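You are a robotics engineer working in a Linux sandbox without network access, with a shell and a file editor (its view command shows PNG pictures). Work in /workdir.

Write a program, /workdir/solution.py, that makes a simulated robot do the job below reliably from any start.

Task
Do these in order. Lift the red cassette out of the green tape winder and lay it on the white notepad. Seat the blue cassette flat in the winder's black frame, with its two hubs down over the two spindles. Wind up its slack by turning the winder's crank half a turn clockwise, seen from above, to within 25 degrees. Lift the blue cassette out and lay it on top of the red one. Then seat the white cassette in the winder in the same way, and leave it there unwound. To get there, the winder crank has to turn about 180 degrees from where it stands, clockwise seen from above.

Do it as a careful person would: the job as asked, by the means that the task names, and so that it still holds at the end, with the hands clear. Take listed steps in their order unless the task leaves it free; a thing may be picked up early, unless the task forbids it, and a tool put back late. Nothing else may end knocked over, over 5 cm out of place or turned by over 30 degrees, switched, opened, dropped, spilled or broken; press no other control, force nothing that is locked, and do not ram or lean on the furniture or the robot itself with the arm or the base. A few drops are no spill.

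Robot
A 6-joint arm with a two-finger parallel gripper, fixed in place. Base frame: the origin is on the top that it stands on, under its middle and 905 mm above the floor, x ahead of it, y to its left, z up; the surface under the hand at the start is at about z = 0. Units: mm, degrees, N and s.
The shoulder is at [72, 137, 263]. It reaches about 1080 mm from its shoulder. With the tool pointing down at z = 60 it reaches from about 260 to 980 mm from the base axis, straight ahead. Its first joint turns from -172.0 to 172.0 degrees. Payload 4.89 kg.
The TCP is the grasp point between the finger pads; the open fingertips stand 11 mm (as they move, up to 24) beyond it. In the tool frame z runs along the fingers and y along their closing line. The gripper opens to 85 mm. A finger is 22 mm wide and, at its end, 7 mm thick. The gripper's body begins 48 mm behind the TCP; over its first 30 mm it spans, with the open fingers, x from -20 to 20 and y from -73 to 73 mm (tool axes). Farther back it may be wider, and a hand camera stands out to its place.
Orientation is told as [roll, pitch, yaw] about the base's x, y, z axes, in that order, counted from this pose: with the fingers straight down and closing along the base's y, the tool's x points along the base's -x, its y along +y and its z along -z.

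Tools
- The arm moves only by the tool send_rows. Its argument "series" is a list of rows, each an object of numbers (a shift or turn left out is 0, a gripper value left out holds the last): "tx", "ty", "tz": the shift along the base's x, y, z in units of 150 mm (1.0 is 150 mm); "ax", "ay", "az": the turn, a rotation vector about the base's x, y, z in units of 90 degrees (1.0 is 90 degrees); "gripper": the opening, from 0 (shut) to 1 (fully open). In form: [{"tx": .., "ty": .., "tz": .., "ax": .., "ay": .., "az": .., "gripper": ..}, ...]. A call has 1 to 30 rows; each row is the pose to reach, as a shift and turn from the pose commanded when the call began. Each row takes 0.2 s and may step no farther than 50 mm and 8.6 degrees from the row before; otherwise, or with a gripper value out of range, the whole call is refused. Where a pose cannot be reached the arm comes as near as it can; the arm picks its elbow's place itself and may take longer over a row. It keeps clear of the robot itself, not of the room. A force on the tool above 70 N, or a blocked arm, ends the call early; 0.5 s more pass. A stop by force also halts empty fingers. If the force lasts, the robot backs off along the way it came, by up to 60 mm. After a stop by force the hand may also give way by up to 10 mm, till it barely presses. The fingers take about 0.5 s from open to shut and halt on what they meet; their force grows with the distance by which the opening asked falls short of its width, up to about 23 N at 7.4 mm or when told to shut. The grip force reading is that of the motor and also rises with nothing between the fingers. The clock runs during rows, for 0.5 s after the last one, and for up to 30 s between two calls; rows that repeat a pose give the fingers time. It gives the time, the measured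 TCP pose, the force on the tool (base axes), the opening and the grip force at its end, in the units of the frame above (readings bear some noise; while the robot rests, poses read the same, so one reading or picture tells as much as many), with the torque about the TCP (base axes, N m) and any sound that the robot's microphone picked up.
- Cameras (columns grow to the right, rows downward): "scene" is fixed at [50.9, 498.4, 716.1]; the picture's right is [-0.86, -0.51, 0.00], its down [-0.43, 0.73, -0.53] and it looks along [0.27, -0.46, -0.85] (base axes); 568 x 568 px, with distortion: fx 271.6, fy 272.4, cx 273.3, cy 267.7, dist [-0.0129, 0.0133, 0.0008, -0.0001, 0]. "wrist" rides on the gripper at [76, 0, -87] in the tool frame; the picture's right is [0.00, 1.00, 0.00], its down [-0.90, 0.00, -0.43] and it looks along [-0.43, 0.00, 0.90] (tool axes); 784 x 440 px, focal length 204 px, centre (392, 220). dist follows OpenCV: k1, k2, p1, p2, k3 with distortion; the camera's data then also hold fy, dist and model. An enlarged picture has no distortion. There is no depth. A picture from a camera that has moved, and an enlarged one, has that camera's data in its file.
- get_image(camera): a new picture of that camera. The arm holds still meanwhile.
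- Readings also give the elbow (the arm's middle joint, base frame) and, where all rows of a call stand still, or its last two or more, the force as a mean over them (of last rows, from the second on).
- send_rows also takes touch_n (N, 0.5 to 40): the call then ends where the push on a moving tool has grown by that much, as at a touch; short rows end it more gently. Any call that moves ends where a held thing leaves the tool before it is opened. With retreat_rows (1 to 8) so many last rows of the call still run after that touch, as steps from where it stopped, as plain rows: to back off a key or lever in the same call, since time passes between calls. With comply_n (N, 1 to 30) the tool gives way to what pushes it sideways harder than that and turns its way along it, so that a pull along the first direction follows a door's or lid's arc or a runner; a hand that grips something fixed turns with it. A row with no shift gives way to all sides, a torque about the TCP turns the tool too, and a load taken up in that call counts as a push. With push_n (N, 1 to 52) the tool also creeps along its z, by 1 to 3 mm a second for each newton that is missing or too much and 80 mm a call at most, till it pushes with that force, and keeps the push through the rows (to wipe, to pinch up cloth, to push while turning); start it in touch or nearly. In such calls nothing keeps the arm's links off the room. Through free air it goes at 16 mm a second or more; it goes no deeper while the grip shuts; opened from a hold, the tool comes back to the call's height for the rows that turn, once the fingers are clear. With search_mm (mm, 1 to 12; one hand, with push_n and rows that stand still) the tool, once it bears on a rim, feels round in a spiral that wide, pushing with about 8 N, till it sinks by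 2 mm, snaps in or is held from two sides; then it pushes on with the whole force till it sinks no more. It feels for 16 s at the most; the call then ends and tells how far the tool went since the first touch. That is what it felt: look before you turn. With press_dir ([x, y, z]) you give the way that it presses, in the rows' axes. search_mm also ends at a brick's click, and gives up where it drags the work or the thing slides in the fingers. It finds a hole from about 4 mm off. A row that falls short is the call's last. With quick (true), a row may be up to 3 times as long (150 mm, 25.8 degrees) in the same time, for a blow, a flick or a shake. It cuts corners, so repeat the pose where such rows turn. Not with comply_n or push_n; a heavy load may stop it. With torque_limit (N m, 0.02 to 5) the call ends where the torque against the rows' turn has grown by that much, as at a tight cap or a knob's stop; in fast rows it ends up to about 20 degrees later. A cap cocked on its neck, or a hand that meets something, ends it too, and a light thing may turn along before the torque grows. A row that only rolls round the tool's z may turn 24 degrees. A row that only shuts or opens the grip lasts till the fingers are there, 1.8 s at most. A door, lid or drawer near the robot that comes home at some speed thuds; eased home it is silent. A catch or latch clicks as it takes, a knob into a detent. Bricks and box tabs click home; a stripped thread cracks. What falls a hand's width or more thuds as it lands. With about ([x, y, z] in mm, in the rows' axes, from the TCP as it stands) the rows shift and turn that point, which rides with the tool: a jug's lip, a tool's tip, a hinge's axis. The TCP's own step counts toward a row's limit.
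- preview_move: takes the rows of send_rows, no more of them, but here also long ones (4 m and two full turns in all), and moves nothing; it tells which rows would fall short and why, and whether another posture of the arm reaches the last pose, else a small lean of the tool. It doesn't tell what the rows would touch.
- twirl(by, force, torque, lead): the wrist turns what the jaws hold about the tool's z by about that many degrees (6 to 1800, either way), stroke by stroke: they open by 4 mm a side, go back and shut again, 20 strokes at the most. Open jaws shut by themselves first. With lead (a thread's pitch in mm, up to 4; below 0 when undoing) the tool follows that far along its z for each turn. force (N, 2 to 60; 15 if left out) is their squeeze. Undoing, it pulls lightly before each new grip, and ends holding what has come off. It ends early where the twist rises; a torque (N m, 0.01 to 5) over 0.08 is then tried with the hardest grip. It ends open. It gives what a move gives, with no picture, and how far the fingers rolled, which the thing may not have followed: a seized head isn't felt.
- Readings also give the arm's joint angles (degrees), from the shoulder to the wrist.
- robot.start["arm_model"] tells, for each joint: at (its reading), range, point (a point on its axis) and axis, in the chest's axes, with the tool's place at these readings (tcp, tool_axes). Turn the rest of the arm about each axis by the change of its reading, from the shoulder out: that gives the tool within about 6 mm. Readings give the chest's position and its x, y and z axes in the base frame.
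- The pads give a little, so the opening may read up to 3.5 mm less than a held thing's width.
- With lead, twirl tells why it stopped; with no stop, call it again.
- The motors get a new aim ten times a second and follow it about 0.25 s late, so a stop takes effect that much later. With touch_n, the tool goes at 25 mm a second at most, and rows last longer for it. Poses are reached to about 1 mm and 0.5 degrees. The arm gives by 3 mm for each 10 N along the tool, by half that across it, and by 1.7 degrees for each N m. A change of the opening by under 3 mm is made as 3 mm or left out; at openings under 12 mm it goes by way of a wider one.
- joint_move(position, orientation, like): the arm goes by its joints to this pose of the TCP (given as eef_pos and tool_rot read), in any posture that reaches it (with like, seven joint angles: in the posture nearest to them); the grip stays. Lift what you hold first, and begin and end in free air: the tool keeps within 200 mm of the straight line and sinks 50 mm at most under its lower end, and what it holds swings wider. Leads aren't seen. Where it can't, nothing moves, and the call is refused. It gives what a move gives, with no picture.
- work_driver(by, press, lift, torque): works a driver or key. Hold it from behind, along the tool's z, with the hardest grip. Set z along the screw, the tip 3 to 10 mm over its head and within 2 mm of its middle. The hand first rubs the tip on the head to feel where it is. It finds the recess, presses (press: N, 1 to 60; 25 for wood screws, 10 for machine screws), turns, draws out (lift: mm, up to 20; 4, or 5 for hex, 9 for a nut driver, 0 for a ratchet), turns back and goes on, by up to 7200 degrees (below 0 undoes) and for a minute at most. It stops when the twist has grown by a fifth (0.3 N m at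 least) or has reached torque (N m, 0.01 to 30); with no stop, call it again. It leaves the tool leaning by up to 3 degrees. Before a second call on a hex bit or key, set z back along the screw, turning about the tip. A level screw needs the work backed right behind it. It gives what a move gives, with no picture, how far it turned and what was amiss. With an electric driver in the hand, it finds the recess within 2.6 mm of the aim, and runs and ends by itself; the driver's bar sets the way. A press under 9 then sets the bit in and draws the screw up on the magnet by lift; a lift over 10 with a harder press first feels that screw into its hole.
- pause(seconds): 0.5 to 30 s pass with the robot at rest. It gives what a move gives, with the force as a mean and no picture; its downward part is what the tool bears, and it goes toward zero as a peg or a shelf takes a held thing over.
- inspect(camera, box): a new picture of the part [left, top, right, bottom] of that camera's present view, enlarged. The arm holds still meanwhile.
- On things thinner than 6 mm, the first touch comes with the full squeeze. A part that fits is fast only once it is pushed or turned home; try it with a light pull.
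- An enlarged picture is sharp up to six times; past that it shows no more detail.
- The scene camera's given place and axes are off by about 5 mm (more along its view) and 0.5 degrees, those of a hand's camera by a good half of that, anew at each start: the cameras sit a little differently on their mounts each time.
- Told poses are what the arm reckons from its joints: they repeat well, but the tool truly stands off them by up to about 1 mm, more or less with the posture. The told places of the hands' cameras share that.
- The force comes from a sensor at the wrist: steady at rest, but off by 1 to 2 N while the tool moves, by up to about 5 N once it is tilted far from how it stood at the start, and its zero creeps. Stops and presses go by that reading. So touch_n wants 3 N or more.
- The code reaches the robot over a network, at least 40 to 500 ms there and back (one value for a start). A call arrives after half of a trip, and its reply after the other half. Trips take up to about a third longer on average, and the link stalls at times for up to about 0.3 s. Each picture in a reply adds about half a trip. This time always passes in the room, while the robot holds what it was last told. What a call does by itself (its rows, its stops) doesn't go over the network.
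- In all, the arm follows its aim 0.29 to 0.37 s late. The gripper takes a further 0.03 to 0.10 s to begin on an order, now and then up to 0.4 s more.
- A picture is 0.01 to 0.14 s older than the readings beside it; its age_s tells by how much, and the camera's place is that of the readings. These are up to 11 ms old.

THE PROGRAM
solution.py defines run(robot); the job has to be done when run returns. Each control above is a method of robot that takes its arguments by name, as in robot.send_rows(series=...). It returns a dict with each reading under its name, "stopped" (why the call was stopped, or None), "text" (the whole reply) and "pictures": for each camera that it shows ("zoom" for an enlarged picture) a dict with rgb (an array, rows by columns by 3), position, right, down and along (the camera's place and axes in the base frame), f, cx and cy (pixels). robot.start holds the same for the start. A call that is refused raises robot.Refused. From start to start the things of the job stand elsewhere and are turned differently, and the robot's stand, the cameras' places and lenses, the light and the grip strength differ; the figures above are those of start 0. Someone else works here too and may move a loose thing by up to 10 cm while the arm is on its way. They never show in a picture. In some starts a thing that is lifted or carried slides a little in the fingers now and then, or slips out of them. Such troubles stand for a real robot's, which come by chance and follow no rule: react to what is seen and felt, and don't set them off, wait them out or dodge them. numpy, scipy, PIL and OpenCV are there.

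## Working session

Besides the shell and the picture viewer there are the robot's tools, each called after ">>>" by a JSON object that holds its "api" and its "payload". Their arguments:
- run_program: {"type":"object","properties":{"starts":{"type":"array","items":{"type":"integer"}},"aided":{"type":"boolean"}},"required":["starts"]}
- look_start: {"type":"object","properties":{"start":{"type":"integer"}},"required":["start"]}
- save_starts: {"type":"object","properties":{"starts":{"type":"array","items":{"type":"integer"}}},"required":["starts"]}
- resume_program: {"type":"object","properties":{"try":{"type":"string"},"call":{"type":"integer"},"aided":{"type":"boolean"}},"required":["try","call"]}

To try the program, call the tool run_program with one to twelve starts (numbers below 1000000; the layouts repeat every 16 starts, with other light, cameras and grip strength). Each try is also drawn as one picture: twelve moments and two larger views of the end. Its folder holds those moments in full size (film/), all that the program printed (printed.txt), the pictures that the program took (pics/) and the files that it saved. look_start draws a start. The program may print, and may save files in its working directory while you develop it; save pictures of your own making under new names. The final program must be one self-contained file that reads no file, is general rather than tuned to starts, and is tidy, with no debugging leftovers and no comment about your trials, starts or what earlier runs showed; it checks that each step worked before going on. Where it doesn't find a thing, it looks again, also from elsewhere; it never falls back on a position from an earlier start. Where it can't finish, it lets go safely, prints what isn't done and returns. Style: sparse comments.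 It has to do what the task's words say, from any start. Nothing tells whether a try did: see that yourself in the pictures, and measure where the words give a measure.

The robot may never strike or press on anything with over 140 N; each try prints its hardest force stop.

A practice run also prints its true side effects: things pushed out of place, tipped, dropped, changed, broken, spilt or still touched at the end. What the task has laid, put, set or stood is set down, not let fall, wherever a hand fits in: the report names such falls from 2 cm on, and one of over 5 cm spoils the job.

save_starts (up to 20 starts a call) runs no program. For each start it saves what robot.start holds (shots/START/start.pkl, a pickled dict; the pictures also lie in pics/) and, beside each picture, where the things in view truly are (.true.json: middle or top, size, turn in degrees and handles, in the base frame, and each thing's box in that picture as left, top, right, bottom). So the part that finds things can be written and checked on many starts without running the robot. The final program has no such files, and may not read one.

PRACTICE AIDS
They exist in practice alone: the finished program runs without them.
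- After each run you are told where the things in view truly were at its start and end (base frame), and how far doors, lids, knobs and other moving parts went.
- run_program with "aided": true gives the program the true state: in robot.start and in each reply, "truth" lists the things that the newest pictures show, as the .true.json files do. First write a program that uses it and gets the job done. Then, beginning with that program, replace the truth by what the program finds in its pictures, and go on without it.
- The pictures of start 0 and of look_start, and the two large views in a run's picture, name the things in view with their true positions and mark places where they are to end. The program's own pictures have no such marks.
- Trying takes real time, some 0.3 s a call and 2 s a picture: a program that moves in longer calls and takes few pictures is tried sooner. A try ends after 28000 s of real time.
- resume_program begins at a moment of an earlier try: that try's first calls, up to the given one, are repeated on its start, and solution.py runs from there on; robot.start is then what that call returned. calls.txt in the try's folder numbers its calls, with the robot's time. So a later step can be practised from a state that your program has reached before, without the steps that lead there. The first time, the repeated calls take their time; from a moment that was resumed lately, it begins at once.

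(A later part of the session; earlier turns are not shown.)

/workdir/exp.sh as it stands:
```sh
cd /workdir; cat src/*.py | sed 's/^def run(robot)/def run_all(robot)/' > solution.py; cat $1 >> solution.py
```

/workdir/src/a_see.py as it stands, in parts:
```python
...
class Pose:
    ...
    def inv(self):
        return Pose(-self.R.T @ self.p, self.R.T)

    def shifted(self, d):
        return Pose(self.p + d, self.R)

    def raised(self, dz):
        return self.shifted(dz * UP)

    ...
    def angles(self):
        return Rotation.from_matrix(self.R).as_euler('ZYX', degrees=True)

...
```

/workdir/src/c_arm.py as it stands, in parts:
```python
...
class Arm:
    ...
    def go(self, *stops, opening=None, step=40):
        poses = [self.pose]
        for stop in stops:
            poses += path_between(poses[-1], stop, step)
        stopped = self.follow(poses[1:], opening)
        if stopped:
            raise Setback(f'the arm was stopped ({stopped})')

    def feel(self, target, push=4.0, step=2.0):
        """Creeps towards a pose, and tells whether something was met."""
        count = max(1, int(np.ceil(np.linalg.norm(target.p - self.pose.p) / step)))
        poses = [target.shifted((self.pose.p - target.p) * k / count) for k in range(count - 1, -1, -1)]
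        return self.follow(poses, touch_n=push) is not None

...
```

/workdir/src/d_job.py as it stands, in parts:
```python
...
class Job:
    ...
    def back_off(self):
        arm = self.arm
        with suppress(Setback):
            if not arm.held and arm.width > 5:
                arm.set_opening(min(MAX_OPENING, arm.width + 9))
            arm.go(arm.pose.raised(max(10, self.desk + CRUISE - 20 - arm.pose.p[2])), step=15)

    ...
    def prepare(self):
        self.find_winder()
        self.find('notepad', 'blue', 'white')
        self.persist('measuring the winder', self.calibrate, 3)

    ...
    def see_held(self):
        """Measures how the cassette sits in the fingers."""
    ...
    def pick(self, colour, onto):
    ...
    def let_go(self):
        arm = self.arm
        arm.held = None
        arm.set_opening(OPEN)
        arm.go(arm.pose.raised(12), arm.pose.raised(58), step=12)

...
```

>>> {"api": "run_program", "payload": {"starts": [1,2,4,6,7,9]}}

```text
start 1: the program ran to its end; ended at 235 s after 110 calls; force stops 0; side effects: none; picture: runs/014_start1/film.png
truly, at the start (base frame, mm): cassette middle [520.0, -200.0, 45.0], turned 180.0 degrees; notepad middle [350.0, 65.0, 8.0], turned -136.0 degrees; cassette middle [533.0, 62.0, 5.0], turned 70.0 degrees; winder tape well top [520.0, -200.0, 40.0], turned 180.0 degrees; winder crank middle [515.0, -110.0, 47.0], turned to 0.0 degrees (shut 0.0, open 360.0); cassette middle [781.0, 78.0, 5.0], turned 11.0 degrees; mixer phones knob middle [538.0, -430.0, 182.0], turned to 67.5 degrees (shut 0.0, open 270.0); mixer bass knob middle [574.0, -430.0, 182.0], turned to 135.0 degrees (shut 0.0, open 270.0); mixer echo knob middle [502.0, -430.0, 182.0], turned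 to 0.0 degrees (shut 0.0, open 270.0); mixer looper knob middle [610.0, -430.0, 182.0], turned to 0.0 degrees (shut 0.0, open 270.0); mixer mute switch middle [535.0, -391.0, 146.0], turned to -0.0 degrees (shut 0.0, open 48.0); mixer treble knob middle [466.0, -430.0, 182.0], turned to 135.0 degrees (shut 0.0, open 270.0); mixer mic knob middle [646.0, -430.0, 182.0], turned to 0.0 degrees (shut 0.0, open 270.0); mixer modular knob middle [682.0, -430.0, 182.0], turned to 0.0 degrees (shut 0.0, open 270.0); mixer master knob middle [395.0, -427.0, 179.0], turned to 0.0 degrees (shut 0.0, open 270.0); mixer drums knob middle [718.0, -430.0, 182.0], turned to 0.0 degrees (shut 0.0, open 270.0)
truly, at the end (base frame, mm): cassette middle [351.0, 66.0, 21.0], turned -136.0 degrees; notepad middle [350.0, 65.0, 8.0], turned -136.0 degrees; cassette middle [351.0, 66.0, 30.0], turned -136.0 degrees; winder tape well top [520.0, -200.0, 40.0], turned 180.0 degrees; winder crank middle [524.0, -110.0, 47.0], turned to 178.5 degrees (shut 0.0, open 360.0); cassette middle [521.0, -200.0, 45.0], turned 180.0 degrees; tape winder middle [520.0, -150.0, 24.0], turned 180.0 degrees; mixer mute switch middle [535.0, -391.0, 146.0], turned to -0.0 degrees (shut 0.0, open 48.0); mixer phones knob middle [538.0, -430.0, 182.0], turned to 67.5 degrees (shut 0.0, open 270.0); mixer echo knob middle [502.0, -430.0, 182.0], turned to 0.0 degrees (shut 0.0, open 270.0); mixer power switch middle [385.0, -380.0, 134.0], turned to -0.0 degrees (shut 0.0, open 48.0); mixer treble knob middle [466.0, -430.0, 182.0], turned to 135.0 degrees (shut 0.0, open 270.0); furry microphone cover middle [580.0, -349.0, 21.0]; mixer master knob middle [395.0, -427.0, 179.0], turned to 0.0 degrees (shut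 0.0, open 270.0); desk mixer middle [585.0, -470.0, 130.0], turned -180.0 degrees; red patch lead middle [694.0, -341.0, 2.0]
truly, parts that move: winder crank turns from 0 (shut) to 360 (open) degrees: 0 at the start, -0.6 to 178.5 on the way, 178.5 at the end; mixer phones knob turns from 0 (shut) to 270 (open) degrees: 67.5 at the start, 67.5 to 67.5 on the way, 67.5 at the end; mixer bass knob turns from 0 (shut) to 270 (open) degrees: 135 at the start, 135 to 135 on the way, 135 at the end; mixer echo knob turns from 0 (shut) to 270 (open) degrees: 0 at the start, 0 to 0 on the way, 0 at the end; mixer looper knob turns from 0 (shut) to 270 (open) degrees: 0 at the start, 0 to 0 on the way, 0 at the end; mixer mute switch turns from 0 (shut) to 48 (open) degrees: -0 at the start, -0 to -0 on the way, -0 at the end; mixer treble knob turns from 0 (shut) to 270 (open) degrees: 135 at the start, 135 to 135 on the way, 135 at the end; mixer mic knob turns from 0 (shut) to 270 (open) degrees: 0 at the start, 0 to 0 on the way, 0 at the end
All steps are done.

start 2: the program ran to its end; ended at 193 s after 104 calls; force stops 0; side effects: none; picture: runs/014_start2/film.png
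truly, at the start (base frame, mm): cassette middle [520.0, -200.0, 45.0], turned 180.0 degrees; notepad middle [310.0, 89.0, 8.0], turned 139.0 degrees; cassette middle [496.0, 19.0, 5.0], turned -83.0 degrees; winder tape well top [520.0, -200.0, 40.0], turned 180.0 degrees; winder crank middle [515.0, -110.0, 47.0], turned to 0.0 degrees (shut 0.0, open 360.0); cassette middle [679.0, 28.0, 5.0], turned -91.0 degrees; tape winder middle [520.0, -150.0, 24.0], turned 180.0 degrees
truly, at the end (base frame, mm): cassette middle [310.0, 90.0, 21.0], turned 140.0 degrees; notepad middle [310.0, 89.0, 8.0], turned 139.0 degrees; cassette middle [311.0, 91.0, 30.0], turned 139.0 degrees; winder tape well top [520.0, -199.0, 40.0], turned 179.0 degrees; winder crank middle [526.0, -110.0, 47.0], turned to 180.5 degrees (shut 0.0, open 360.0); cassette middle [520.0, -199.0, 45.0], turned -180.0 degrees; tape winder middle [521.0, -149.0, 24.0], turned 179.0 degrees; mixer mute switch middle [535.0, -391.0, 146.0], turned to -0.0 degrees (shut 0.0, open 48.0); mixer phones knob middle [538.0, -430.0, 182.0], turned to 67.5 degrees (shut 0.0, open 270.0); mixer echo knob middle [502.0, -430.0, 182.0], turned to 0.0 degrees (shut 0.0, open 270.0); mixer power switch middle [385.0, -380.0, 134.0], turned to -0.0 degrees (shut 0.0, open 48.0); mixer bass knob middle [574.0, -430.0, 182.0], turned to 135.0 degrees (shut 0.0, open 270.0); mixer treble knob middle [466.0, -430.0, 182.0], turned to 135.0 degrees (shut 0.0, open 270.0); furry microphone cover middle [580.0, -349.0, 21.0]; mixer looper knob middle [610.0, -430.0, 182.0], turned to 0.0 degrees (shut 0.0, open 270.0); mixer master knob middle [395.0, -427.0, 179.0], turned to 0.0 degrees (shut 0.0, open 270.0)
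truly, parts that move: winder crank turns from 0 (shut) to 360 (open) degrees: 0 at the start, 0 to 180.5 on the way, 180.5 at the end; mixer mute switch turns from 0 (shut) to 48 (open) degrees: -0 at the start, -0 to -0 on the way, -0 at the end; mixer master knob turns from 0 (shut) to 270 (open) degrees: 0 at the start, 0 to 0 on the way, 0 at the end; mixer mic knob turns from 0 (shut) to 270 (open) degrees: 0 at the start, 0 to 0 on the way, 0 at the end; mixer modular knob turns from 0 (shut) to 270 (open) degrees: 0 at the start, 0 to 0 on the way, 0 at the end; mixer drums knob turns from 0 (shut) to 270 (open) degrees: 0 at the start, 0 to 0 on the way, 0 at the end; chair seat turns from 0 (shut) to 360 (open) degrees: -0 at the start, -0 to -0 on the way, -0 at the end; mixer synth knob turns from 0 (shut) to 270 (open) degrees: 0 at the start, 0 to 0 on the way, 0 at the end
All steps are done.

start 4: the program ran to its end; ended at 233 s after 111 calls; force stops 0; side effects: none; picture: runs/014_start4/film.png
truly, at the start (base frame, mm): cassette middle [520.0, -200.0, 45.0], turned 180.0 degrees; notepad middle [244.0, 77.0, 8.0], turned 166.0 degrees; cassette middle [587.0, 111.0, 5.0], turned -8.0 degrees; winder tape well top [520.0, -200.0, 40.0], turned 180.0 degrees; winder crank middle [515.0, -110.0, 47.0], turned to 0.0 degrees (shut 0.0, open 360.0); cassette middle [723.0, 17.0, 5.0], turned -4.0 degrees; tape winder middle [520.0, -150.0, 24.0], turned 180.0 degrees
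truly, at the end (base frame, mm): cassette middle [245.0, 77.0, 21.0], turned 167.0 degrees; notepad middle [244.0, 77.0, 8.0], turned 167.0 degrees; cassette middle [245.0, 77.0, 30.0], turned 166.0 degrees; winder tape well top [520.0, -200.0, 40.0], turned 180.0 degrees; winder crank middle [524.0, -110.0, 47.0], turned to 178.9 degrees (shut 0.0, open 360.0); cassette middle [520.0, -200.0, 45.0], turned 180.0 degrees; tape winder middle [520.0, -150.0, 24.0], turned 180.0 degrees; mixer mute switch middle [535.0, -391.0, 146.0], turned to -0.0 degrees (shut 0.0, open 48.0); mixer echo knob middle [502.0, -430.0, 182.0], turned to 0.0 degrees (shut 0.0, open 270.0); mixer power switch middle [385.0, -380.0, 134.0], turned to -0.0 degrees (shut 0.0, open 48.0); mixer treble knob middle [466.0, -430.0, 182.0], turned to 135.0 degrees (shut 0.0, open 270.0); furry microphone cover middle [580.0, -349.0, 21.0]; mixer master knob middle [395.0, -427.0, 179.0], turned to 0.0 degrees (shut 0.0, open 270.0); red patch lead middle [694.0, -341.0, 2.0]; desk mixer middle [585.0, -470.0, 130.0], turned -180.0 degrees; wooden block middle [400.0, -470.0, 34.0], turned 180.0 degrees
truly, parts that move: winder crank turns from 0 (shut) to 360 (open) degrees: 0 at the start, -0.7 to 178.9 on the way, 178.9 at the end; mixer mute switch turns from 0 (shut) to 48 (open) degrees: -0 at the start, -0 to -0 on the way, -0 at the end; mixer power switch turns from 0 (shut) to 48 (open) degrees: -0 at the start, -0 to -0 on the way, -0 at the end; mixer master knob turns from 0 (shut) to 270 (open) degrees: 0 at the start, 0 to 0 on the way, 0 at the end; mixer synth knob turns from 0 (shut) to 270 (open) degrees: 0 at the start, 0 to 0 on the way, 0 at the end; mixer laptop knob turns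 from 0 (shut) to 270 (open) degrees: 0 at the start, 0 to 0 on the way, 0 at the end; chair seat turns from 0 (shut) to 360 (open) degrees: -0 at the start, -0 to -0 on the way, -0 at the end; mixer echo knob turns from 0 (shut) to 270 (open) degrees: 0 at the start, 0 to 0 on the way, 0 at the end
All steps are done.

start 6: the program ran to its end; ended at 212 s after 108 calls; force stops 0; side effects: none; picture: runs/014_start6/film.png
truly, at the start (base frame, mm): cassette middle [520.0, -200.0, 45.0], turned 180.0 degrees; notepad middle [208.0, 9.0, 8.0], turned -18.0 degrees; cassette middle [479.0, 27.0, 5.0], turned 117.0 degrees; winder tape well top [520.0, -200.0, 40.0], turned 180.0 degrees; winder crank middle [515.0, -110.0, 47.0], turned to 0.0 degrees (shut 0.0, open 360.0); cassette middle [720.0, 34.0, 5.0], turned -74.0 degrees; tape winder middle [520.0, -150.0, 24.0], turned 180.0 degrees; mixer power switch middle [385.0, -380.0, 134.0], turned to -0.0 degrees (shut 0.0, open 48.0); mixer mute switch middle [535.0, -391.0, 146.0], turned to -0.0 degrees (shut 0.0, open 48.0); mixer treble knob middle [466.0, -430.0, 182.0], turned to 135.0 degrees (shut 0.0, open 270.0); mixer echo knob middle [502.0, -430.0, 182.0], turned to 0.0 degrees (shut 0.0, open 270.0); mixer master knob middle [395.0, -427.0, 179.0], turned to 0.0 degrees (shut 0.0, open 270.0); mixer phones knob middle [538.0, -430.0, 182.0], turned to 67.5 degrees (shut 0.0, open 270.0); mixer bass knob middle [574.0, -430.0, 182.0], turned to 135.0 degrees (shut 0.0, open 270.0); mixer looper knob middle [610.0, -430.0, 182.0], turned to 0.0 degrees (shut 0.0, open 270.0); computer keyboard middle [215.0, -200.0, 13.0], turned 180.0 degrees
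truly, at the end (base frame, mm): cassette middle [208.0, 8.0, 21.0], turned 172.0 degrees; notepad middle [208.0, 9.0, 8.0], turned -18.0 degrees; cassette middle [208.0, 8.0, 30.0], turned 172.0 degrees; winder tape well top [520.0, -200.0, 40.0], turned -180.0 degrees; winder crank middle [524.0, -110.0, 47.0], turned to 180.1 degrees (shut 0.0, open 360.0); cassette middle [520.0, -200.0, 45.0], turned 180.0 degrees; tape winder middle [520.0, -150.0, 24.0], turned -180.0 degrees; mixer mute switch middle [535.0, -391.0, 146.0], turned to -0.0 degrees (shut 0.0, open 48.0); mixer echo knob middle [502.0, -430.0, 182.0], turned to 0.0 degrees (shut 0.0, open 270.0); mixer phones knob middle [538.0, -430.0, 182.0], turned to 67.5 degrees (shut 0.0, open 270.0); mixer power switch middle [385.0, -380.0, 134.0], turned to -0.0 degrees (shut 0.0, open 48.0); mixer treble knob middle [466.0, -430.0, 182.0], turned to 135.0 degrees (shut 0.0, open 270.0); mixer bass knob middle [574.0, -430.0, 182.0], turned to 135.0 degrees (shut 0.0, open 270.0); furry microphone cover middle [580.0, -349.0, 21.0]; mixer looper knob middle [610.0, -430.0, 182.0], turned to 0.0 degrees (shut 0.0, open 270.0); mixer master knob middle [395.0, -427.0, 179.0], turned to 0.0 degrees (shut 0.0, open 270.0)
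truly, parts that move: winder crank turns from 0 (shut) to 360 (open) degrees: 0 at the start, -0.6 to 180.1 on the way, 180.1 at the end; mixer power switch turns from 0 (shut) to 48 (open) degrees: -0 at the start, -0 to -0 on the way, -0 at the end; mixer mute switch turns from 0 (shut) to 48 (open) degrees: -0 at the start, -0 to -0 on the way, -0 at the end; mixer treble knob turns from 0 (shut) to 270 (open) degrees: 135 at the start, 135 to 135 on the way, 135 at the end; mixer echo knob turns from 0 (shut) to 270 (open) degrees: 0 at the start, 0 to 0 on the way, 0 at the end; mixer master knob turns from 0 (shut) to 270 (open) degrees: 0 at the start, 0 to 0 on the way, 0 at the end; mixer phones knob turns from 0 (shut) to 270 (open) degrees: 67.5 at the start, 67.5 to 67.5 on the way, 67.5 at the end; mixer bass knob turns from 0 (shut) to 270 (open) degrees: 135 at the start, 135 to 135 on the way, 135 at the end
All steps are done.

start 7: the program ran to its end; ended at 150 s after 78 calls; force stops 0; side effects: cassette was let fall 2 cm into its place; picture: runs/014_start7/film.png
truly, at the start (base frame, mm): cassette middle [520.0, -200.0, 45.0], turned 180.0 degrees; notepad middle [313.0, 83.0, 8.0], turned -79.0 degrees; cassette middle [595.0, 44.0, 5.0], turned -69.0 degrees; winder tape well top [520.0, -200.0, 40.0], turned 180.0 degrees; winder crank middle [515.0, -110.0, 47.0], turned to 0.0 degrees (shut 0.0, open 360.0); cassette middle [742.0, 45.0, 5.0], turned -169.0 degrees; mixer master knob middle [395.0, -427.0, 179.0], turned to 0.0 degrees (shut 0.0, open 270.0); mixer power switch middle [385.0, -380.0, 134.0], turned to -0.0 degrees (shut 0.0, open 48.0); mixer treble knob middle [466.0, -430.0, 182.0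], turned to 135.0 degrees (shut 0.0, open 270.0); mixer echo knob middle [502.0, -430.0, 182.0], turned to 0.0 degrees (shut 0.0, open 270.0); monitor screen middle [190.0, -464.0, 436.0], turned to -0.0 degrees (shut 0.0, open 15.0); tape winder middle [520.0, -150.0, 24.0], turned 180.0 degrees; computer keyboard middle [215.0, -200.0, 13.0], turned 180.0 degrees; wooden block middle [400.0, -470.0, 34.0], turned 180.0 degrees; desk mixer middle [585.0, -470.0, 130.0], turned -180.0 degrees; furry microphone cover middle [580.0, -349.0, 21.0]
truly, at the end (base frame, mm): cassette middle [504.0, -152.0, 52.0], turned -166.0 degrees; notepad middle [313.0, 83.0, 8.0], turned -79.0 degrees; cassette middle [595.0, 44.0, 5.0], turned -69.0 degrees; winder tape well top [520.0, -200.0, 40.0], turned 180.0 degrees; winder crank middle [515.0, -110.0, 47.0], turned to 0.4 degrees (shut 0.0, open 360.0); cassette middle [742.0, 45.0, 5.0], turned -169.0 degrees; tape winder middle [520.0, -150.0, 24.0], turned 180.0 degrees; mixer mute switch middle [535.0, -391.0, 146.0], turned to -0.0 degrees (shut 0.0, open 48.0); mixer power switch middle [385.0, -380.0, 134.0], turned to -0.0 degrees (shut 0.0, open 48.0); furry microphone cover middle [580.0, -349.0, 21.0]; mixer phones knob middle [538.0, -430.0, 182.0], turned to 67.5 degrees (shut 0.0, open 270.0); mixer bass knob middle [574.0, -430.0, 182.0], turned to 135.0 degrees (shut 0.0, open 270.0); mixer master knob middle [395.0, -427.0, 179.0], turned to 0.0 degrees (shut 0.0, open 270.0); mixer looper knob middle [610.0, -430.0, 182.0], turned to 0.0 degrees (shut 0.0, open 270.0); mixer mic knob middle [646.0, -430.0, 182.0], turned to 0.0 degrees (shut 0.0, open 270.0); mixer modular knob middle [682.0, -430.0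, 182.0], turned to 0.0 degrees (shut 0.0, open 270.0)
truly, parts that move: winder crank turns from 0 (shut) to 360 (open) degrees: 0 at the start, 0 to 0.4 on the way, 0.4 at the end; mixer master knob turns from 0 (shut) to 270 (open) degrees: 0 at the start, 0 to 0 on the way, 0 at the end; mixer power switch turns from 0 (shut) to 48 (open) degrees: -0 at the start, -0 to -0 on the way, -0 at the end; mixer treble knob turns from 0 (shut) to 270 (open) degrees: 135 at the start, 135 to 135 on the way, 135 at the end; mixer echo knob turns from 0 (shut) to 270 (open) degrees: 0 at the start, 0 to 0 on the way, 0 at the end; monitor screen turns from 0 (shut) to 15 (open) degrees: -0 at the start, -0 to -0 on the way, -0 at the end; mixer synth knob turns from 0 (shut) to 270 (open) degrees: 0 at the start, 0 to 0 on the way, 0 at the end; mixer laptop knob turns from 0 (shut) to 270 (open) degrees: 0 at the start, 0 to 0 on the way, 0 at the end
red cassette: it slipped out of the fingers
red cassette: something was in the way
red cassette: something was in the way
red cassette: something was in the way
red cassette: something was in the way
red cassette: something was in the way
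red cassette: something was in the way
red cassette: something was in the way
Stopped, red cassette: too many setbacks. Not done: lay the red cassette on the notepad; seat the blue cassette; wind the blue cassette; lay the blue cassette on the red one; seat the white cassette.

start 9: the program ran to its end; ended at 249 s after 110 calls; force stops 0; side effects: none; picture: runs/014_start9/film.png
truly, at the start (base frame, mm): cassette middle [520.0, -200.0, 45.0], turned 180.0 degrees; notepad middle [289.0, 15.0, 8.0], turned 69.0 degrees; cassette middle [565.0, 29.0, 5.0], turned 54.0 degrees; winder tape well top [520.0, -200.0, 40.0], turned 180.0 degrees; winder crank middle [515.0, -110.0, 47.0], turned to 0.0 degrees (shut 0.0, open 360.0); cassette middle [683.0, 6.0, 5.0], turned 84.0 degrees; mixer master knob middle [395.0, -427.0, 179.0], turned to 0.0 degrees (shut 0.0, open 270.0); mixer power switch middle [385.0, -380.0, 134.0], turned to -0.0 degrees (shut 0.0, open 48.0); mixer treble knob middle [466.0, -430.0, 182.0], turned to 135.0 degrees (shut 0.0, open 270.0); monitor screen middle [190.0, -464.0, 436.0], turned to -0.0 degrees (shut 0.0, open 15.0); mixer echo knob middle [502.0, -430.0, 182.0], turned to 0.0 degrees (shut 0.0, open 270.0); mixer phones knob middle [538.0, -430.0, 182.0], turned to 67.5 degrees (shut 0.0, open 270.0); mixer mute switch middle [535.0, -391.0, 146.0], turned to -0.0 degrees (shut 0.0, open 48.0); wooden block middle [400.0, -470.0, 34.0], turned 180.0 degrees; card reader middle [180.0, -380.0, 20.0], turned -180.0 degrees; card reader copy button middle [140.0, -362.0, 31.0], slid to -0.0 (shut 0.0, open 4.0)
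truly, at the end (base frame, mm): cassette middle [290.0, 16.0, 21.0], turned -111.0 degrees; notepad middle [289.0, 15.0, 8.0], turned 69.0 degrees; cassette middle [291.0, 16.0, 30.0], turned -111.0 degrees; winder tape well top [520.0, -200.0, 40.0], turned -180.0 degrees; winder crank middle [524.0, -110.0, 47.0], turned to 179.2 degrees (shut 0.0, open 360.0); cassette middle [520.0, -200.0, 45.0], turned 180.0 degrees; tape winder middle [520.0, -150.0, 24.0], turned -180.0 degrees; mixer mute switch middle [535.0, -391.0, 146.0], turned to -0.0 degrees (shut 0.0, open 48.0); mixer echo knob middle [502.0, -430.0, 182.0], turned to 0.0 degrees (shut 0.0, open 270.0); mixer phones knob middle [538.0, -430.0, 182.0], turned to 67.5 degrees (shut 0.0, open 270.0); mixer power switch middle [385.0, -380.0, 134.0], turned to -0.0 degrees (shut 0.0, open 48.0); mixer treble knob middle [466.0, -430.0, 182.0], turned to 135.0 degrees (shut 0.0, open 270.0); mixer bass knob middle [574.0, -430.0, 182.0], turned to 135.0 degrees (shut 0.0, open 270.0); furry microphone cover middle [580.0, -349.0, 21.0]; mixer looper knob middle [610.0, -430.0, 182.0], turned to 0.0 degrees (shut 0.0, open 270.0); mixer master knob middle [395.0, -427.0, 179.0], turned to 0.0 degrees (shut 0.0, open 270.0)
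truly, parts that move: winder crank turns from 0 (shut) to 360 (open) degrees: 0 at the start, -0.2 to 179.2 on the way, 179.2 at the end; mixer master knob turns from 0 (shut) to 270 (open) degrees: 0 at the start, 0 to 0 on the way, 0 at the end; mixer power switch turns from 0 (shut) to 48 (open) degrees: -0 at the start, -0 to -0 on the way, -0 at the end; mixer treble knob turns from 0 (shut) to 270 (open) degrees: 135 at the start, 135 to 135 on the way, 135 at the end; monitor screen turns from 0 (shut) to 15 (open) degrees: -0 at the start, -0 to -0 on the way, -0 at the end; mixer echo knob turns from 0 (shut) to 270 (open) degrees: 0 at the start, 0 to 0 on the way, 0 at the end; mixer phones knob turns from 0 (shut) to 270 (open) degrees: 67.5 at the start, 67.5 to 67.5 on the way, 67.5 at the end; mixer mute switch turns from 0 (shut) to 48 (open) degrees: -0 at the start, -0 to -0 on the way, -0 at the end
All steps are done.
```

```bash
cd /workdir && sed -n '/calibrated/,$p' runs/014_start7/log.txt | cut -c1-150 | head -36; for s in 1 2 4 6 9; do echo == $s; grep -E "^(held|resting|lies|no )" runs/014_start$s/log.txt | awk '{ if ($1=="held") {print $1,$2,$3,$(NF-4),$(NF-3),$(NF-2),$(NF-1),$NF} else print }' | cut -c1-70 | paste - - - | head -12; done
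```

```text
calibrated [-1.4 0.3 -6.0 519.4 -200.0] 49.96 180.00 [-0.1 -0.0 -0.1 0.0 0.1 0.2 0.0 -0.1 -0.1]
rows 6 [519.8 -199.9 118.9][0.1 14.8 0.2] [-0.2 -0.4 -0.2] 72.50  47.70
spot red 0.64 s0.94 v1.00 [519.5 -200.2 50.4][180.0 -0.2 2.0]
rows 2 [519.1 -200.6 118.9][-0.0 15.1 -0.1] [-0.8 -0.4 -0.1] 72.50  49.20
rows 12 [519.5 -200.2 65.1][-0.0 15.1 -0.1] [-0.6 -0.4 0.6] 72.50  52.30
open 55.00 62.90 [-0.4 1.3 3.8]
rows 5 [519.2 -199.4 79.9][0.1 15.0 0.0] [-0.2 -0.4 -0.6] 62.90  55.50
held 1 s1.00 v1.00 [518.9 -199.4 63.4][-179.7 -0.2 1.0] [4.0 0.0 -16.0][-179.8 14.8 1.0]
rows 22 [488.6 -110.2 115.8][24.6 14.8 -0.3] [-0.2 -0.4 0.0] 55.50 stopped in row 9: the held thing left the tool; the commanded pose is now t 58.00
open 64.50 64.40 [-0.5 -0.6 -0.2]
rows 2 [488.6 -110.0 125.8][24.5 14.8 -0.3] [-0.7 -0.2 -0.1] 64.40  60.70
spot red 0.41 s0.75 v0.75 [503.6 -151.9 57.8][-166.8 -1.1 0.5]
spot red 0.50 s0.75 v0.75 [503.7 -151.9 57.8][-166.8 -1.0 0.4]
no red
rows 8 [530.9 30.6 230.0][3.3 -0.1 -0.0] [-0.3 -0.3 -0.7] 64.40  67.40
spot red 0.45 s0.76 v1.00 [503.1 -151.1 57.6][-166.0 0.3 1.6]
spot red 0.54 s0.76 v1.00 [503.1 -151.1 57.6][-166.0 0.3 1.6]
no red
rows 7 [379.1 38.1 229.7][6.0 14.9 0.1] [-0.1 -0.3 0.0] 64.40  73.80
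spot red 0.34 s0.83 v0.60 [510.7 -163.4 39.9][-167.4 -1.8 5.4]
spot red 0.35 s0.82 v0.59 [509.5 -161.8 42.3][-167.4 -1.7 4.7]
spot red 0.39 s0.82 v0.59 [507.9 -159.5 45.7][-167.3 -1.7 3.9]
no red
rows 14 [711.2 30.5 230.2][2.3 0.4 -0.1] [-0.6 -0.2 -0.6] 64.40  81.80
spot red 0.27 s0.89 v0.17 [502.9 -154.9 52.8][-163.5 2.8 2.7]
no red
rows 11 [531.1 -153.2 230.1][-15.9 -0.3 0.2] [0.1 0.4 -0.2] 64.40  88.90
spot red 0.43 s0.73 v1.00 [502.7 -150.9 60.5][-166.6 -2.9 7.1]
spot red 0.47 s0.75 v1.00 [503.0 -151.4 57.1][-166.1 0.1 7.8]
spot red 0.59 s0.73 v1.00 [502.6 -150.9 60.6][-166.6 -3.0 7.0]
rows 8 [502.5 -149.4 125.5][11.3 17.9 -7.5] [-1.3 -0.1 -0.1] 72.50  95.60
spot red 0.60 s1.00 v1.00 [503.8 -151.5 56.9][-166.0 0.4 0.7]
rows 3 [503.5 -151.0 125.9][13.9 14.6 -1.2] [-1.3 0.2 0.1] 72.50  97.30
rows 12 [504.0 -151.2 96.2][13.6 14.4 -0.3] [-0.5 -0.3 0.7] 72.50 stopped in row 8: the force on the tool changed by as much as was asked; th 99.50
open 81.50 81.80 [-0.4 -0.1 0.5]
rows 2 [503.8 -151.3 105.4][13.6 14.4 -0.4] [-0.6 -0.2 -0.1] 81.80  102.10
== 1
no notepad	held 1 s1.00 [3.9 -0.1 -16.5][-179.9 14.9 0.4]	held 1 s0.99 [4.4 0.1 -16.2][-179.9 14.9 0.5]
held 1 s0.99 [4.0 -0.1 -16.4][-179.9 14.9 0.5]	held 1 s0.99 [3.9 -0.4 -16.4][-179.9 15.0 0.7]	resting [-0.2 -0.1 -0.0][-0.0 0.1 -0.0]
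lies red [0.1 0.1 0.0][179.9 0.0 0.0]	held 1 s1.00 [3.9 -0.2 -14.8][179.9 15.0 0.2]	held 1 s1.00 [3.8 -0.2 -15.1][179.9 15.1 0.0]
held 1 s1.00 [3.8 -0.1 -14.8][179.9 15.2 0.0]	held 1 s1.00 [3.7 -0.1 -15.1][179.9 15.1 -0.1]	resting [-0.6 -0.2 1.5][0.2 -0.0 0.0]
lies blue [-0.5 -0.2 0.0][0.2 0.0 0.0]	held 1 s1.00 [4.1 -0.1 -16.1][-179.9 15.5 0.2]	held 1 s1.00 [4.5 -0.2 -16.4][-179.9 15.5 0.4]
held 1 s1.00 [4.3 -0.1 -16.2][-179.9 15.4 0.2]	held 1 s1.00 [4.3 0.0 -16.2][-179.9 15.5 0.3]	resting [0.2 0.1 -0.5][-0.2 0.2 -0.1]
lies blue [0.4 0.2 0.0][-0.2 0.0 0.0]	held 15 s0.92 [-3.9 0.1 -14.6][-0.1 14.9 0.1]	held 15 s0.87 [-3.6 0.2 -14.6][-0.1 15.1 0.1]
held 15 s0.91 [-3.5 -0.4 -14.5][-0.1 15.0 0.0]	held 15 s0.89 [-3.4 -0.1 -14.7][-0.1 15.1 -0.0]	resting [-0.1 0.2 1.7][-0.1 0.4 0.1]
lies white [-0.5 0.3 0.0][-0.1 0.0 0.0]		
== 2
held 1 s1.00 [3.7 0.3 -16.6][179.8 15.3 0.7]	held 1 s1.00 [3.7 0.4 -16.7][179.9 15.2 0.9]	held 1 s1.00 [3.8 0.3 -17.0][179.9 15.1 0.9]
held 1 s1.00 [3.7 0.4 -16.6][179.9 15.0 0.3]	resting [0.1 -0.2 -0.0][0.3 0.2 0.3]	lies red [-0.2 -0.4 0.0][0.3 0.0 0.0]
held 1 s0.99 [4.1 -0.2 -15.2][-180.0 15.3 0.5]	held 1 s1.00 [4.2 0.3 -14.7][-180.0 15.2 0.4]	held 1 s1.00 [4.4 -0.0 -15.3][-180.0 15.2 0.4]
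held 1 s1.00 [3.8 0.2 -15.0][-180.0 15.4 0.3]	resting [0.6 0.0 1.6][0.4 -0.2 -0.2]	lies blue [0.2 0.1 0.0][0.4 0.0 0.0]
held 1 s1.00 [3.6 0.2 -16.4][-179.7 15.2 0.3]	held 1 s1.00 [3.5 0.4 -16.5][-179.7 15.2 0.2]	held 1 s1.00 [3.3 0.2 -16.6][-179.7 15.2 0.2]
held 1 s1.00 [3.6 0.2 -16.7][-179.7 15.2 0.1]	resting [-0.4 -0.1 -0.6][-0.2 0.3 0.0]	lies blue [-0.3 -0.4 0.0][-0.1 0.0 0.0]
held 1 s1.00 [3.7 -0.4 -15.2][179.7 15.4 0.2]	held 1 s1.00 [3.7 0.3 -15.0][179.5 15.2 0.1]	held 1 s1.00 [4.0 -0.1 -15.0][179.7 15.2 0.2]
held 1 s1.00 [3.8 0.1 -15.1][179.7 15.3 0.1]	resting [-0.2 -0.6 1.5][0.1 -0.3 0.1]	lies white [-0.4 -0.8 0.0][0.0 0.0 0.0]
== 4
no blue	held 1 s1.00 [8.5 -0.1 -15.3][179.6 29.9 0.7]	held 1 s1.00 [9.0 -0.2 -15.2][179.6 29.8 0.8]
held 1 s1.00 [8.8 -0.2 -15.3][179.7 29.8 1.1]	held 1 s1.00 [8.5 0.0 -15.0][179.7 29.7 1.1]	resting [0.2 -0.3 0.3][0.0 0.0 -0.0]
lies red [-0.2 -0.1 0.0][-0.0 0.0 0.0]	held 1 s1.00 [3.0 0.0 -14.4][-0.0 -15.0 -0.2]	held 1 s0.99 [3.7 0.3 -14.4][-0.0 -15.0 -0.1]
held 1 s0.99 [3.7 0.2 -14.4][-0.1 -15.1 -0.2]	held 1 s0.99 [3.9 -0.1 -14.7][-0.1 -15.1 -0.0]	resting [-0.2 0.1 1.8][-0.1 0.1 -0.1]
lies blue [-0.1 -0.3 -0.0][-0.1 0.0 0.0]	held 1 s1.00 [6.4 -0.1 -15.7][179.8 25.1 0.3]	held 1 s1.00 [7.1 -0.1 -15.6][179.7 25.1 0.1]
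held 1 s1.00 [6.7 0.2 -15.8][179.7 25.2 0.2]	held 1 s1.00 [6.4 -0.0 -15.7][179.8 25.2 0.3]	resting [0.4 0.1 -0.0][-0.2 0.1 0.2]
lies blue [0.0 0.2 -0.0][-0.2 0.0 0.0]	held 1 s0.93 [-4.3 0.0 -14.8][-0.0 15.2 0.2]	held 1 s0.96 [-4.4 0.2 -17.6][-0.4 18.0 -0.2]
held 1 s0.94 [-4.5 0.1 -17.3][-0.3 18.0 -0.2]	held 1 s0.95 [-4.3 0.3 -17.8][-0.3 17.8 -0.1]	resting [0.0 0.0 0.2][-0.1 -0.2 -0.2]
lies white [-0.2 0.3 -0.0][-0.1 0.0 0.0]		
== 6
no notepad	no notepad	held 1 s0.96 [-8.7 0.1 -25.6][-179.5 30.2 0.9]
held 1 s0.98 [-8.1 -0.0 -26.0][-179.4 30.3 1.1]	held 1 s1.00 [-8.5 -0.2 -25.7][-179.5 30.4 0.7]	held 1 s0.94 [-8.6 0.0 -26.2][-179.4 30.8 1.1]
resting [-0.1 0.1 -0.2][-0.2 -0.0 0.0]	lies red [-0.4 -0.1 0.0][9.8 0.0 0.0]	held 1 s1.00 [2.8 0.3 -14.5][-180.0 15.1 0.1]
held 1 s1.00 [2.4 0.1 -14.3][180.0 15.1 -0.0]	held 1 s1.00 [2.1 0.2 -14.3][180.0 15.1 0.1]	held 1 s1.00 [2.6 0.1 -14.2][180.0 15.0 -0.0]
resting [-0.9 0.7 2.7][0.1 0.0 0.0]	lies blue [-0.9 0.6 0.0][0.1 0.0 0.0]	held 1 s1.00 [-8.8 -0.1 -25.9][-179.9 30.1 0.8]
held 1 s0.99 [-9.0 0.2 -25.9][-179.9 30.2 0.9]	held 1 s0.98 [-8.9 0.1 -26.0][-180.0 30.1 0.5]	held 1 s0.96 [-8.8 0.2 -26.0][-179.9 30.2 0.5]
resting [0.3 -0.2 -0.5][0.4 0.0 0.2]	lies blue [0.3 0.0 0.0][0.5 0.0 0.0]	held 1 s1.00 [3.7 0.5 -15.0][179.9 14.7 0.3]
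held 1 s0.95 [3.6 0.4 -14.6][179.9 14.7 0.6]	held 1 s0.96 [3.6 0.4 -14.3][179.9 14.8 0.3]	held 1 s0.97 [3.3 0.0 -14.5][180.0 14.7 0.4]
resting [-0.1 0.1 2.2][-0.1 0.0 0.1]	lies white [-0.7 0.3 0.0][-0.1 0.0 0.0]	
== 9
no blue	no white	held 1 s1.00 [6.9 -0.1 -16.3][-180.0 25.2 0.6]
held 1 s0.99 [7.5 0.3 -16.4][180.0 25.4 1.1]	held 1 s0.99 [7.2 0.2 -16.3][-180.0 25.2 1.0]	held 1 s0.99 [7.0 0.2 -15.9][180.0 25.2 0.2]
resting [-0.4 -0.0 -0.1][-0.0 0.1 0.2]	lies red [0.5 -0.4 0.0][180.0 0.0 0.0]	held 1 s1.00 [4.3 0.4 -15.3][-0.1 -15.1 -0.5]
held 1 s0.99 [4.3 -0.2 -15.1][-0.2 -15.1 -0.3]	held 1 s0.98 [4.2 0.1 -15.3][-0.2 -15.2 -0.3]	held 1 s0.99 [4.1 0.1 -15.3][-0.1 -15.1 -0.2]
resting [-0.5 0.2 1.1][-0.2 0.3 -0.0]	lies blue [-0.6 -0.1 -0.0][-0.3 0.0 0.0]	held 1 s1.00 [7.2 0.3 -16.3][179.8 25.1 0.1]
held 1 s0.99 [7.3 0.1 -16.1][179.7 25.0 0.2]	held 1 s1.00 [7.2 0.2 -16.0][179.7 24.9 0.1]	held 1 s0.99 [7.2 0.1 -16.2][179.7 25.1 -0.1]
resting [-0.3 0.1 -0.7][0.0 -0.1 0.0]	lies blue [-0.0 0.5 0.0][-0.0 0.0 0.0]	held 1 s0.97 [4.3 0.1 -14.6][179.9 15.0 0.4]
held 1 s1.00 [4.1 0.5 -14.4][179.9 14.8 0.0]	held 1 s1.00 [4.0 0.2 -14.1][179.9 14.8 0.0]	held 1 s1.00 [4.4 0.3 -14.2][179.9 14.9 0.3]
resting [-0.6 -0.0 1.7][0.0 0.2 0.0]	lies white [-1.0 0.4 0.0][-0.0 0.0 0.0]	
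```

View /workdir/runs/014_start7/film.png

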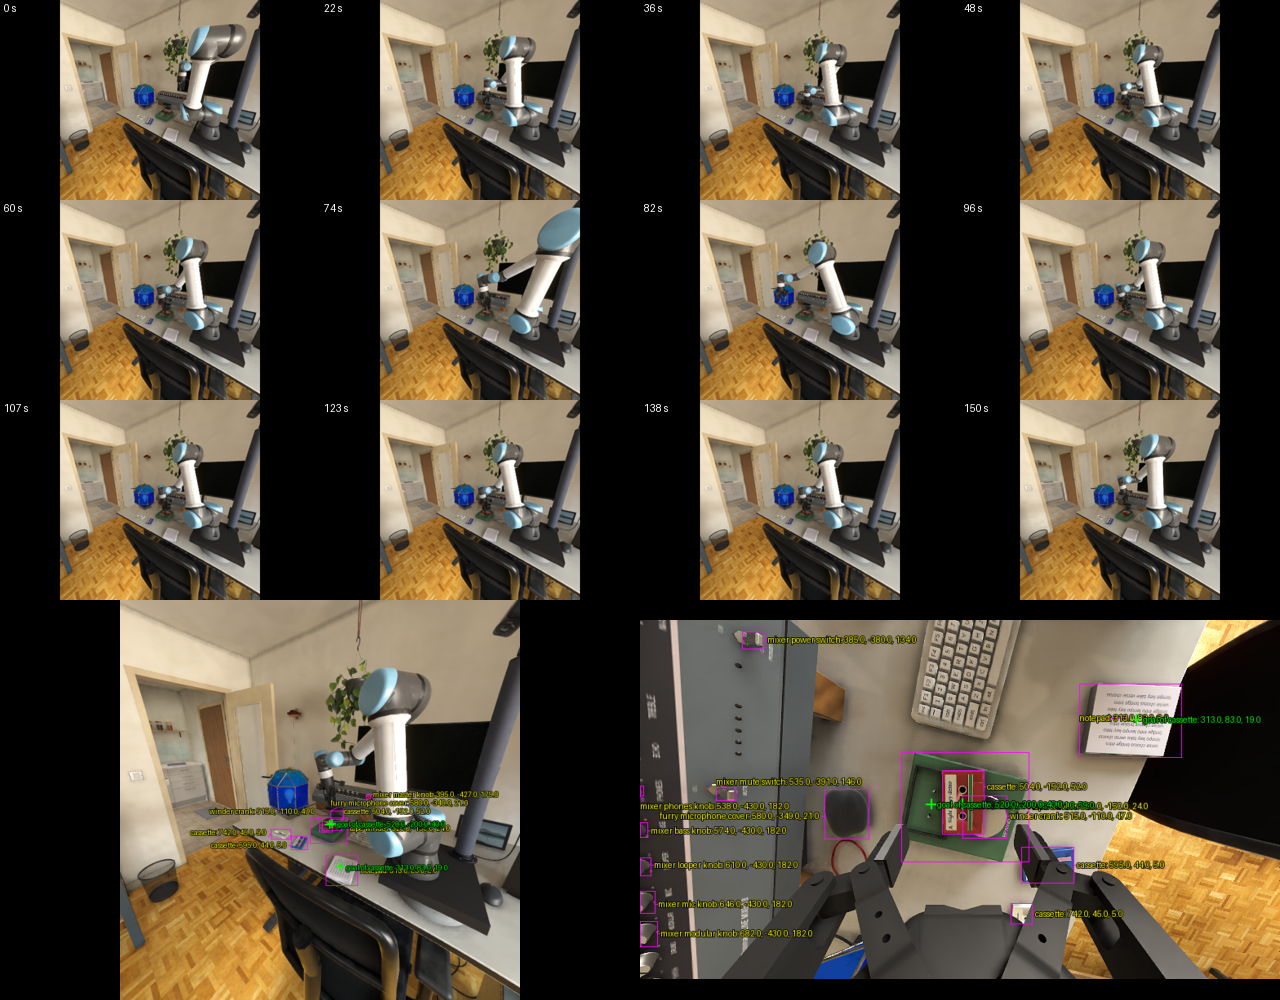

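```bash
cd /workdir && cat > e2.py <<'EOF'


def run(robot):
    job = Job(robot); arm = job.arm
    job.prepare()
    global plan_grip
    old = plan_grip
    plan_grip = lambda pose, goals, depth, c: old(pose, goals, 8.5, c)
    def note(tag):
        job.see_held(); h = arm.held.inv()
        print(tag, 'hand in cassette', h.p.round(1), h.angles.round(1), 'w', arm.width)
    for rep in range(4):
        try:
            job.pick('blue', 'winder'); note('lift')
            a = arm.pose.raised(20); b = a.shifted(np.array([-40., -50, 0]))
            for i in range(8):
                arm.go((b, a)[i % 2], step=30); note(i)
            hand = job.origin * arm.held.inv()
            arm.feel(hand.raised(-5), step=4); job.places['blue'] = job.origin; job.let_go()
        except Setback as s:
            print('setback', s); job.back_off()
EOF
sh exp.sh e2.py
```

```text
(no output)
```

>>> {"api": "run_program", "payload": {"starts": [7,4], "aided": true}}

```text
start 7: the program ran to its end; ended at 184 s after 124 calls; force stops 0; side effects: none; picture: runs/015_start7/film.png
truly, at the start (base frame, mm): cassette middle [520.0, -200.0, 45.0], turned 180.0 degrees; notepad middle [313.0, 83.0, 8.0], turned -79.0 degrees; cassette middle [595.0, 44.0, 5.0], turned -69.0 degrees; winder tape well top [520.0, -200.0, 40.0], turned 180.0 degrees; winder crank middle [515.0, -110.0, 47.0], turned to 0.0 degrees (shut 0.0, open 360.0); cassette middle [742.0, 45.0, 5.0], turned -169.0 degrees; mixer master knob middle [395.0, -427.0, 179.0], turned to 0.0 degrees (shut 0.0, open 270.0); mixer power switch middle [385.0, -380.0, 134.0], turned to -0.0 degrees (shut 0.0, open 48.0); mixer treble knob middle [466.0, -430.0, 182.0], turned to 135.0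 degrees (shut 0.0, open 270.0); mixer echo knob middle [502.0, -430.0, 182.0], turned to 0.0 degrees (shut 0.0, open 270.0); monitor screen middle [190.0, -464.0, 436.0], turned to -0.0 degrees (shut 0.0, open 15.0); tape winder middle [520.0, -150.0, 24.0], turned 180.0 degrees; computer keyboard middle [215.0, -200.0, 13.0], turned 180.0 degrees; wooden block middle [400.0, -470.0, 34.0], turned 180.0 degrees; desk mixer middle [585.0, -470.0, 130.0], turned -180.0 degrees; furry microphone cover middle [580.0, -349.0, 21.0]
truly, at the end (base frame, mm): cassette middle [518.0, -207.0, 45.0], turned 179.0 degrees; notepad middle [313.0, 83.0, 8.0], turned -79.0 degrees; cassette middle [596.0, 41.0, 5.0], turned -69.0 degrees; winder tape well top [518.0, -208.0, 40.0], turned 179.0 degrees; winder crank middle [515.0, -118.0, 47.0], turned to 0.0 degrees (shut 0.0, open 360.0); cassette middle [742.0, 45.0, 5.0], turned -169.0 degrees; tape winder middle [519.0, -158.0, 24.0], turned 179.0 degrees; desk lantern middle [897.0, -200.0, 167.0], turned 172.0 degrees; furry microphone cover middle [580.0, -349.0, 21.0]; red patch lead middle [694.0, -341.0, 2.0]
truly, parts that move: winder crank turns from 0 (shut) to 360 (open) degrees: 0 at the start, 0 to 0 on the way, 0 at the end; mixer master knob turns from 0 (shut) to 270 (open) degrees: 0 at the start, 0 to 0 on the way, 0 at the end; mixer power switch turns from 0 (shut) to 48 (open) degrees: -0 at the start, -0 to -0 on the way, -0 at the end; mixer treble knob turns from 0 (shut) to 270 (open) degrees: 135 at the start, 135 to 135 on the way, 135 at the end; mixer echo knob turns from 0 (shut) to 270 (open) degrees: 0 at the start, 0 to 0 on the way, 0 at the end; monitor screen turns from 0 (shut) to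 15 (open) degrees: -0 at the start, -0 to -0 on the way, -0 at the end; mixer synth knob turns from 0 (shut) to 270 (open) degrees: 0 at the start, 0 to 0 on the way, 0 at the end; mixer laptop knob turns from 0 (shut) to 270 (open) degrees: 0 at the start, 0 to 0 on the way, 0 at the end
lift hand in cassette [ 0.4  0.3 12.7] [180.   15.1  -0. ] w 62.9
0 hand in cassette [ 0.2 -0.  12.4] [-180.   15.    0.] w 62.9
1 hand in cassette [ 0.3  0.3 12.5] [180.   15.1  -0. ] w 62.9
2 hand in cassette [ 0.3 -0.  12.2] [-180.    15.1    0. ] w 62.9
3 hand in cassette [ 0.4  0.2 12.6] [-179.9   14.9    0. ] w 62.9
4 hand in cassette [ 0.3  0.6 12.2] [-179.9   15.1    0. ] w 62.9
5 hand in cassette [ 0.1  0.3 12.5] [-180.    15.1    0. ] w 62.9
6 hand in cassette [ 0.4  0.4 12.4] [-179.9   15.1    0. ] w 62.9
7 hand in cassette [ 0.4  0.3 12.1] [-180.   15.    0.] w 62.9
lift hand in cassette [ 0.6  0.3 12. ] [-179.9   15.1    0. ] w 62.9
0 hand in cassette [ 0.5  0.3 12.2] [-1.798e+02  1.510e+01  1.000e-01] w 62.9
1 hand in cassette [ 0.2  0.3 12.3] [-179.8   15.1    0. ] w 62.9
2 hand in cassette [ 0.5 -0.1 12.3] [-179.9   15.1    0. ] w 62.9
3 hand in cassette [ 0.1  0.7 12.1] [-179.8   15.2    0. ] w 62.9
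4 hand in cassette [ 0.4  0.4 12.3] [-1.798e+02  1.510e+01  1.000e-01] w 62.9
5 hand in cassette [ 0.7  0.3 12.2] [-179.9   15.1    0. ] w 62.9
6 hand in cassette [ 0.6  0.4 11.9] [-179.9   15.1    0. ] w 62.9
7 hand in cassette [ 0.   0.2 12.2] [-179.9   15.2    0. ] w 62.9
lift hand in cassette [-0.1  0.3 12.4] [ 1.798e+02  1.490e+01 -1.000e-01] w 63.3
0 hand in cassette [-0.1  0.5 12.3] [179.8  14.9  -0. ] w 63.3
1 hand in cassette [-0.1  0.2 12.2] [ 1.797e+02  1.490e+01 -1.000e-01] w 63.3
2 hand in cassette [ 0.   0.5 12.2] [ 1.797e+02  1.490e+01 -1.000e-01] w 63.3
3 hand in cassette [-0.2  0.3 12.4] [ 1.798e+02  1.490e+01 -1.000e-01] w 63.3
4 hand in cassette [-0.2  0.4 12.2] [ 1.798e+02  1.490e+01 -1.000e-01] w 63.3
5 hand in cassette [-0.2  0.2 12.1] [179.8  14.9  -0. ] w 63.3
6 hand in cassette [-0.1  0.5 12.2] [179.8  15.   -0. ] w 62.9
7 hand in cassette [-0.4  0.4 12.2] [179.8  14.9  -0. ] w 62.9
lift hand in cassette [ 0.1  0.4 11.8] [179.9  14.6  -0. ] w 62.9
0 hand in cassette [ 0.   0.3 11.8] [180.   14.5  -0. ] w 62.9
1 hand in cassette [ 0.3  0.3 11.8] [180.   14.5  -0. ] w 62.9
2 hand in cassette [ 0.2  0.2 11.7] [179.9  14.6  -0. ] w 62.9
3 hand in cassette [ 0.2  0.1 12.1] [-180.    14.6    0. ] w 62.9
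4 hand in cassette [ 0.4  0.4 11.8] [180.   14.5  -0. ] w 62.9
5 hand in cassette [ 0.1  0.5 11.8] [180.   14.5  -0. ] w 62.9
6 hand in cassette [ 0.4  0.2 11.9] [180.   14.6  -0. ] w 62.9
7 hand in cassette [ 0.2  0.2 11.7] [180.   14.6  -0. ] w 62.9

start 4: the program ran to its end; ended at 164 s after 92 calls; force stops 0; side effects: none; picture: runs/015_start4/film.png
truly, at the start (base frame, mm): cassette middle [520.0, -200.0, 45.0], turned 180.0 degrees; notepad middle [244.0, 77.0, 8.0], turned 166.0 degrees; cassette middle [587.0, 111.0, 5.0], turned -8.0 degrees; winder tape well top [520.0, -200.0, 40.0], turned 180.0 degrees; winder crank middle [515.0, -110.0, 47.0], turned to 0.0 degrees (shut 0.0, open 360.0); cassette middle [723.0, 17.0, 5.0], turned -4.0 degrees; tape winder middle [520.0, -150.0, 24.0], turned 180.0 degrees
truly, at the end (base frame, mm): cassette middle [520.0, -200.0, 45.0], turned -180.0 degrees; notepad middle [244.0, 77.0, 8.0], turned 166.0 degrees; cassette middle [522.0, 64.0, 5.0], turned -11.0 degrees; winder tape well top [520.0, -200.0, 40.0], turned -180.0 degrees; winder crank middle [515.0, -110.0, 47.0], turned to -0.0 degrees (shut 0.0, open 360.0); cassette middle [723.0, 17.0, 5.0], turned -4.0 degrees; tape winder middle [520.0, -150.0, 24.0], turned -180.0 degrees; computer keyboard middle [215.0, -200.0, 13.0], turned 180.0 degrees; chair seat middle [256.0, 156.0, -228.0], turned to -0.0 degrees (shut 0.0, open 360.0); furry microphone cover middle [580.0, -349.0, 21.0]; red patch lead middle [694.0, -341.0, 2.0]
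truly, parts that move: winder crank turns from 0 (shut) to 360 (open) degrees: 0 at the start, 0 to 0 on the way, -0 at the end; mixer mute switch turns from 0 (shut) to 48 (open) degrees: -0 at the start, -0 to -0 on the way, -0 at the end; mixer power switch turns from 0 (shut) to 48 (open) degrees: -0 at the start, -0 to -0 on the way, -0 at the end; mixer master knob turns from 0 (shut) to 270 (open) degrees: 0 at the start, 0 to 0 on the way, 0 at the end; mixer synth knob turns from 0 (shut) to 270 (open) degrees: 0 at the start, 0 to 0 on the way, 0 at the end; mixer laptop knob turns from 0 (shut) to 270 (open) degrees: 0 at the start, 0 to 0 on the way, 0 at the end; chair seat turns from 0 (shut) to 360 (open) degrees: -0 at the start, -0 to -0 on the way, -0 at the end
setback something was in the way
lift hand in cassette [-0.4  0.4 12.4] [ 0.3 15.   0.1] w 62.9
0 hand in cassette [-0.4  0.1 12.3] [ 0.3 14.9  0.1] w 62.9
1 hand in cassette [-0.6 -0.2 12.7] [ 0.3 15.   0.1] w 62.9
2 hand in cassette [-0.4 -0.3 12.3] [ 0.3 15.   0.1] w 62.9
3 hand in cassette [-0.6 -0.  12.4] [ 0.3 14.9  0.1] w 62.9
4 hand in cassette [-0.3 -0.2 12.6] [ 0.3 14.9  0.1] w 62.9
5 hand in cassette [-0.3  0.1 12.1] [ 0.3 14.9  0.1] w 62.9
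6 hand in cassette [-0.3  0.1 12.6] [ 0.3 14.9  0.1] w 62.9
7 hand in cassette [-0.4  0.2 12.2] [ 0.3 14.9  0.1] w 62.9
lift hand in cassette [ 0.3  0.1 11.8] [ 0.1 15.3  0. ] w 63.2
0 hand in cassette [ 0.1 -0.1 11.8] [ 0.1 15.3  0. ] w 63.2
setback it slipped out of the fingers
lift hand in cassette [ 0.3  0.  12.5] [ 0.2 15.2  0. ] w 62.9
0 hand in cassette [ 0.4 -0.4 12.2] [ 0.2 15.2  0. ] w 62.9
1 hand in cassette [ 0.6  0.  12.6] [ 0.2 15.   0. ] w 62.9
2 hand in cassette [ 0.3 -0.2 12.5] [ 0.2 15.1  0.1] w 62.9
3 hand in cassette [ 0.4  0.4 12.2] [ 0.2 15.1  0.1] w 62.9
4 hand in cassette [ 0.2 -0.2 12.3] [ 0.3 15.1  0.1] w 62.9
5 hand in cassette [ 0.5 -0.1 12.2] [ 0.2 15.1  0. ] w 62.9
6 hand in cassette [ 0.4 -0.  12.2] [ 0.2 15.1  0.1] w 62.9
7 hand in cassette [ 0.4  0.  12.5] [ 0.2 15.1  0. ] w 62.9
```

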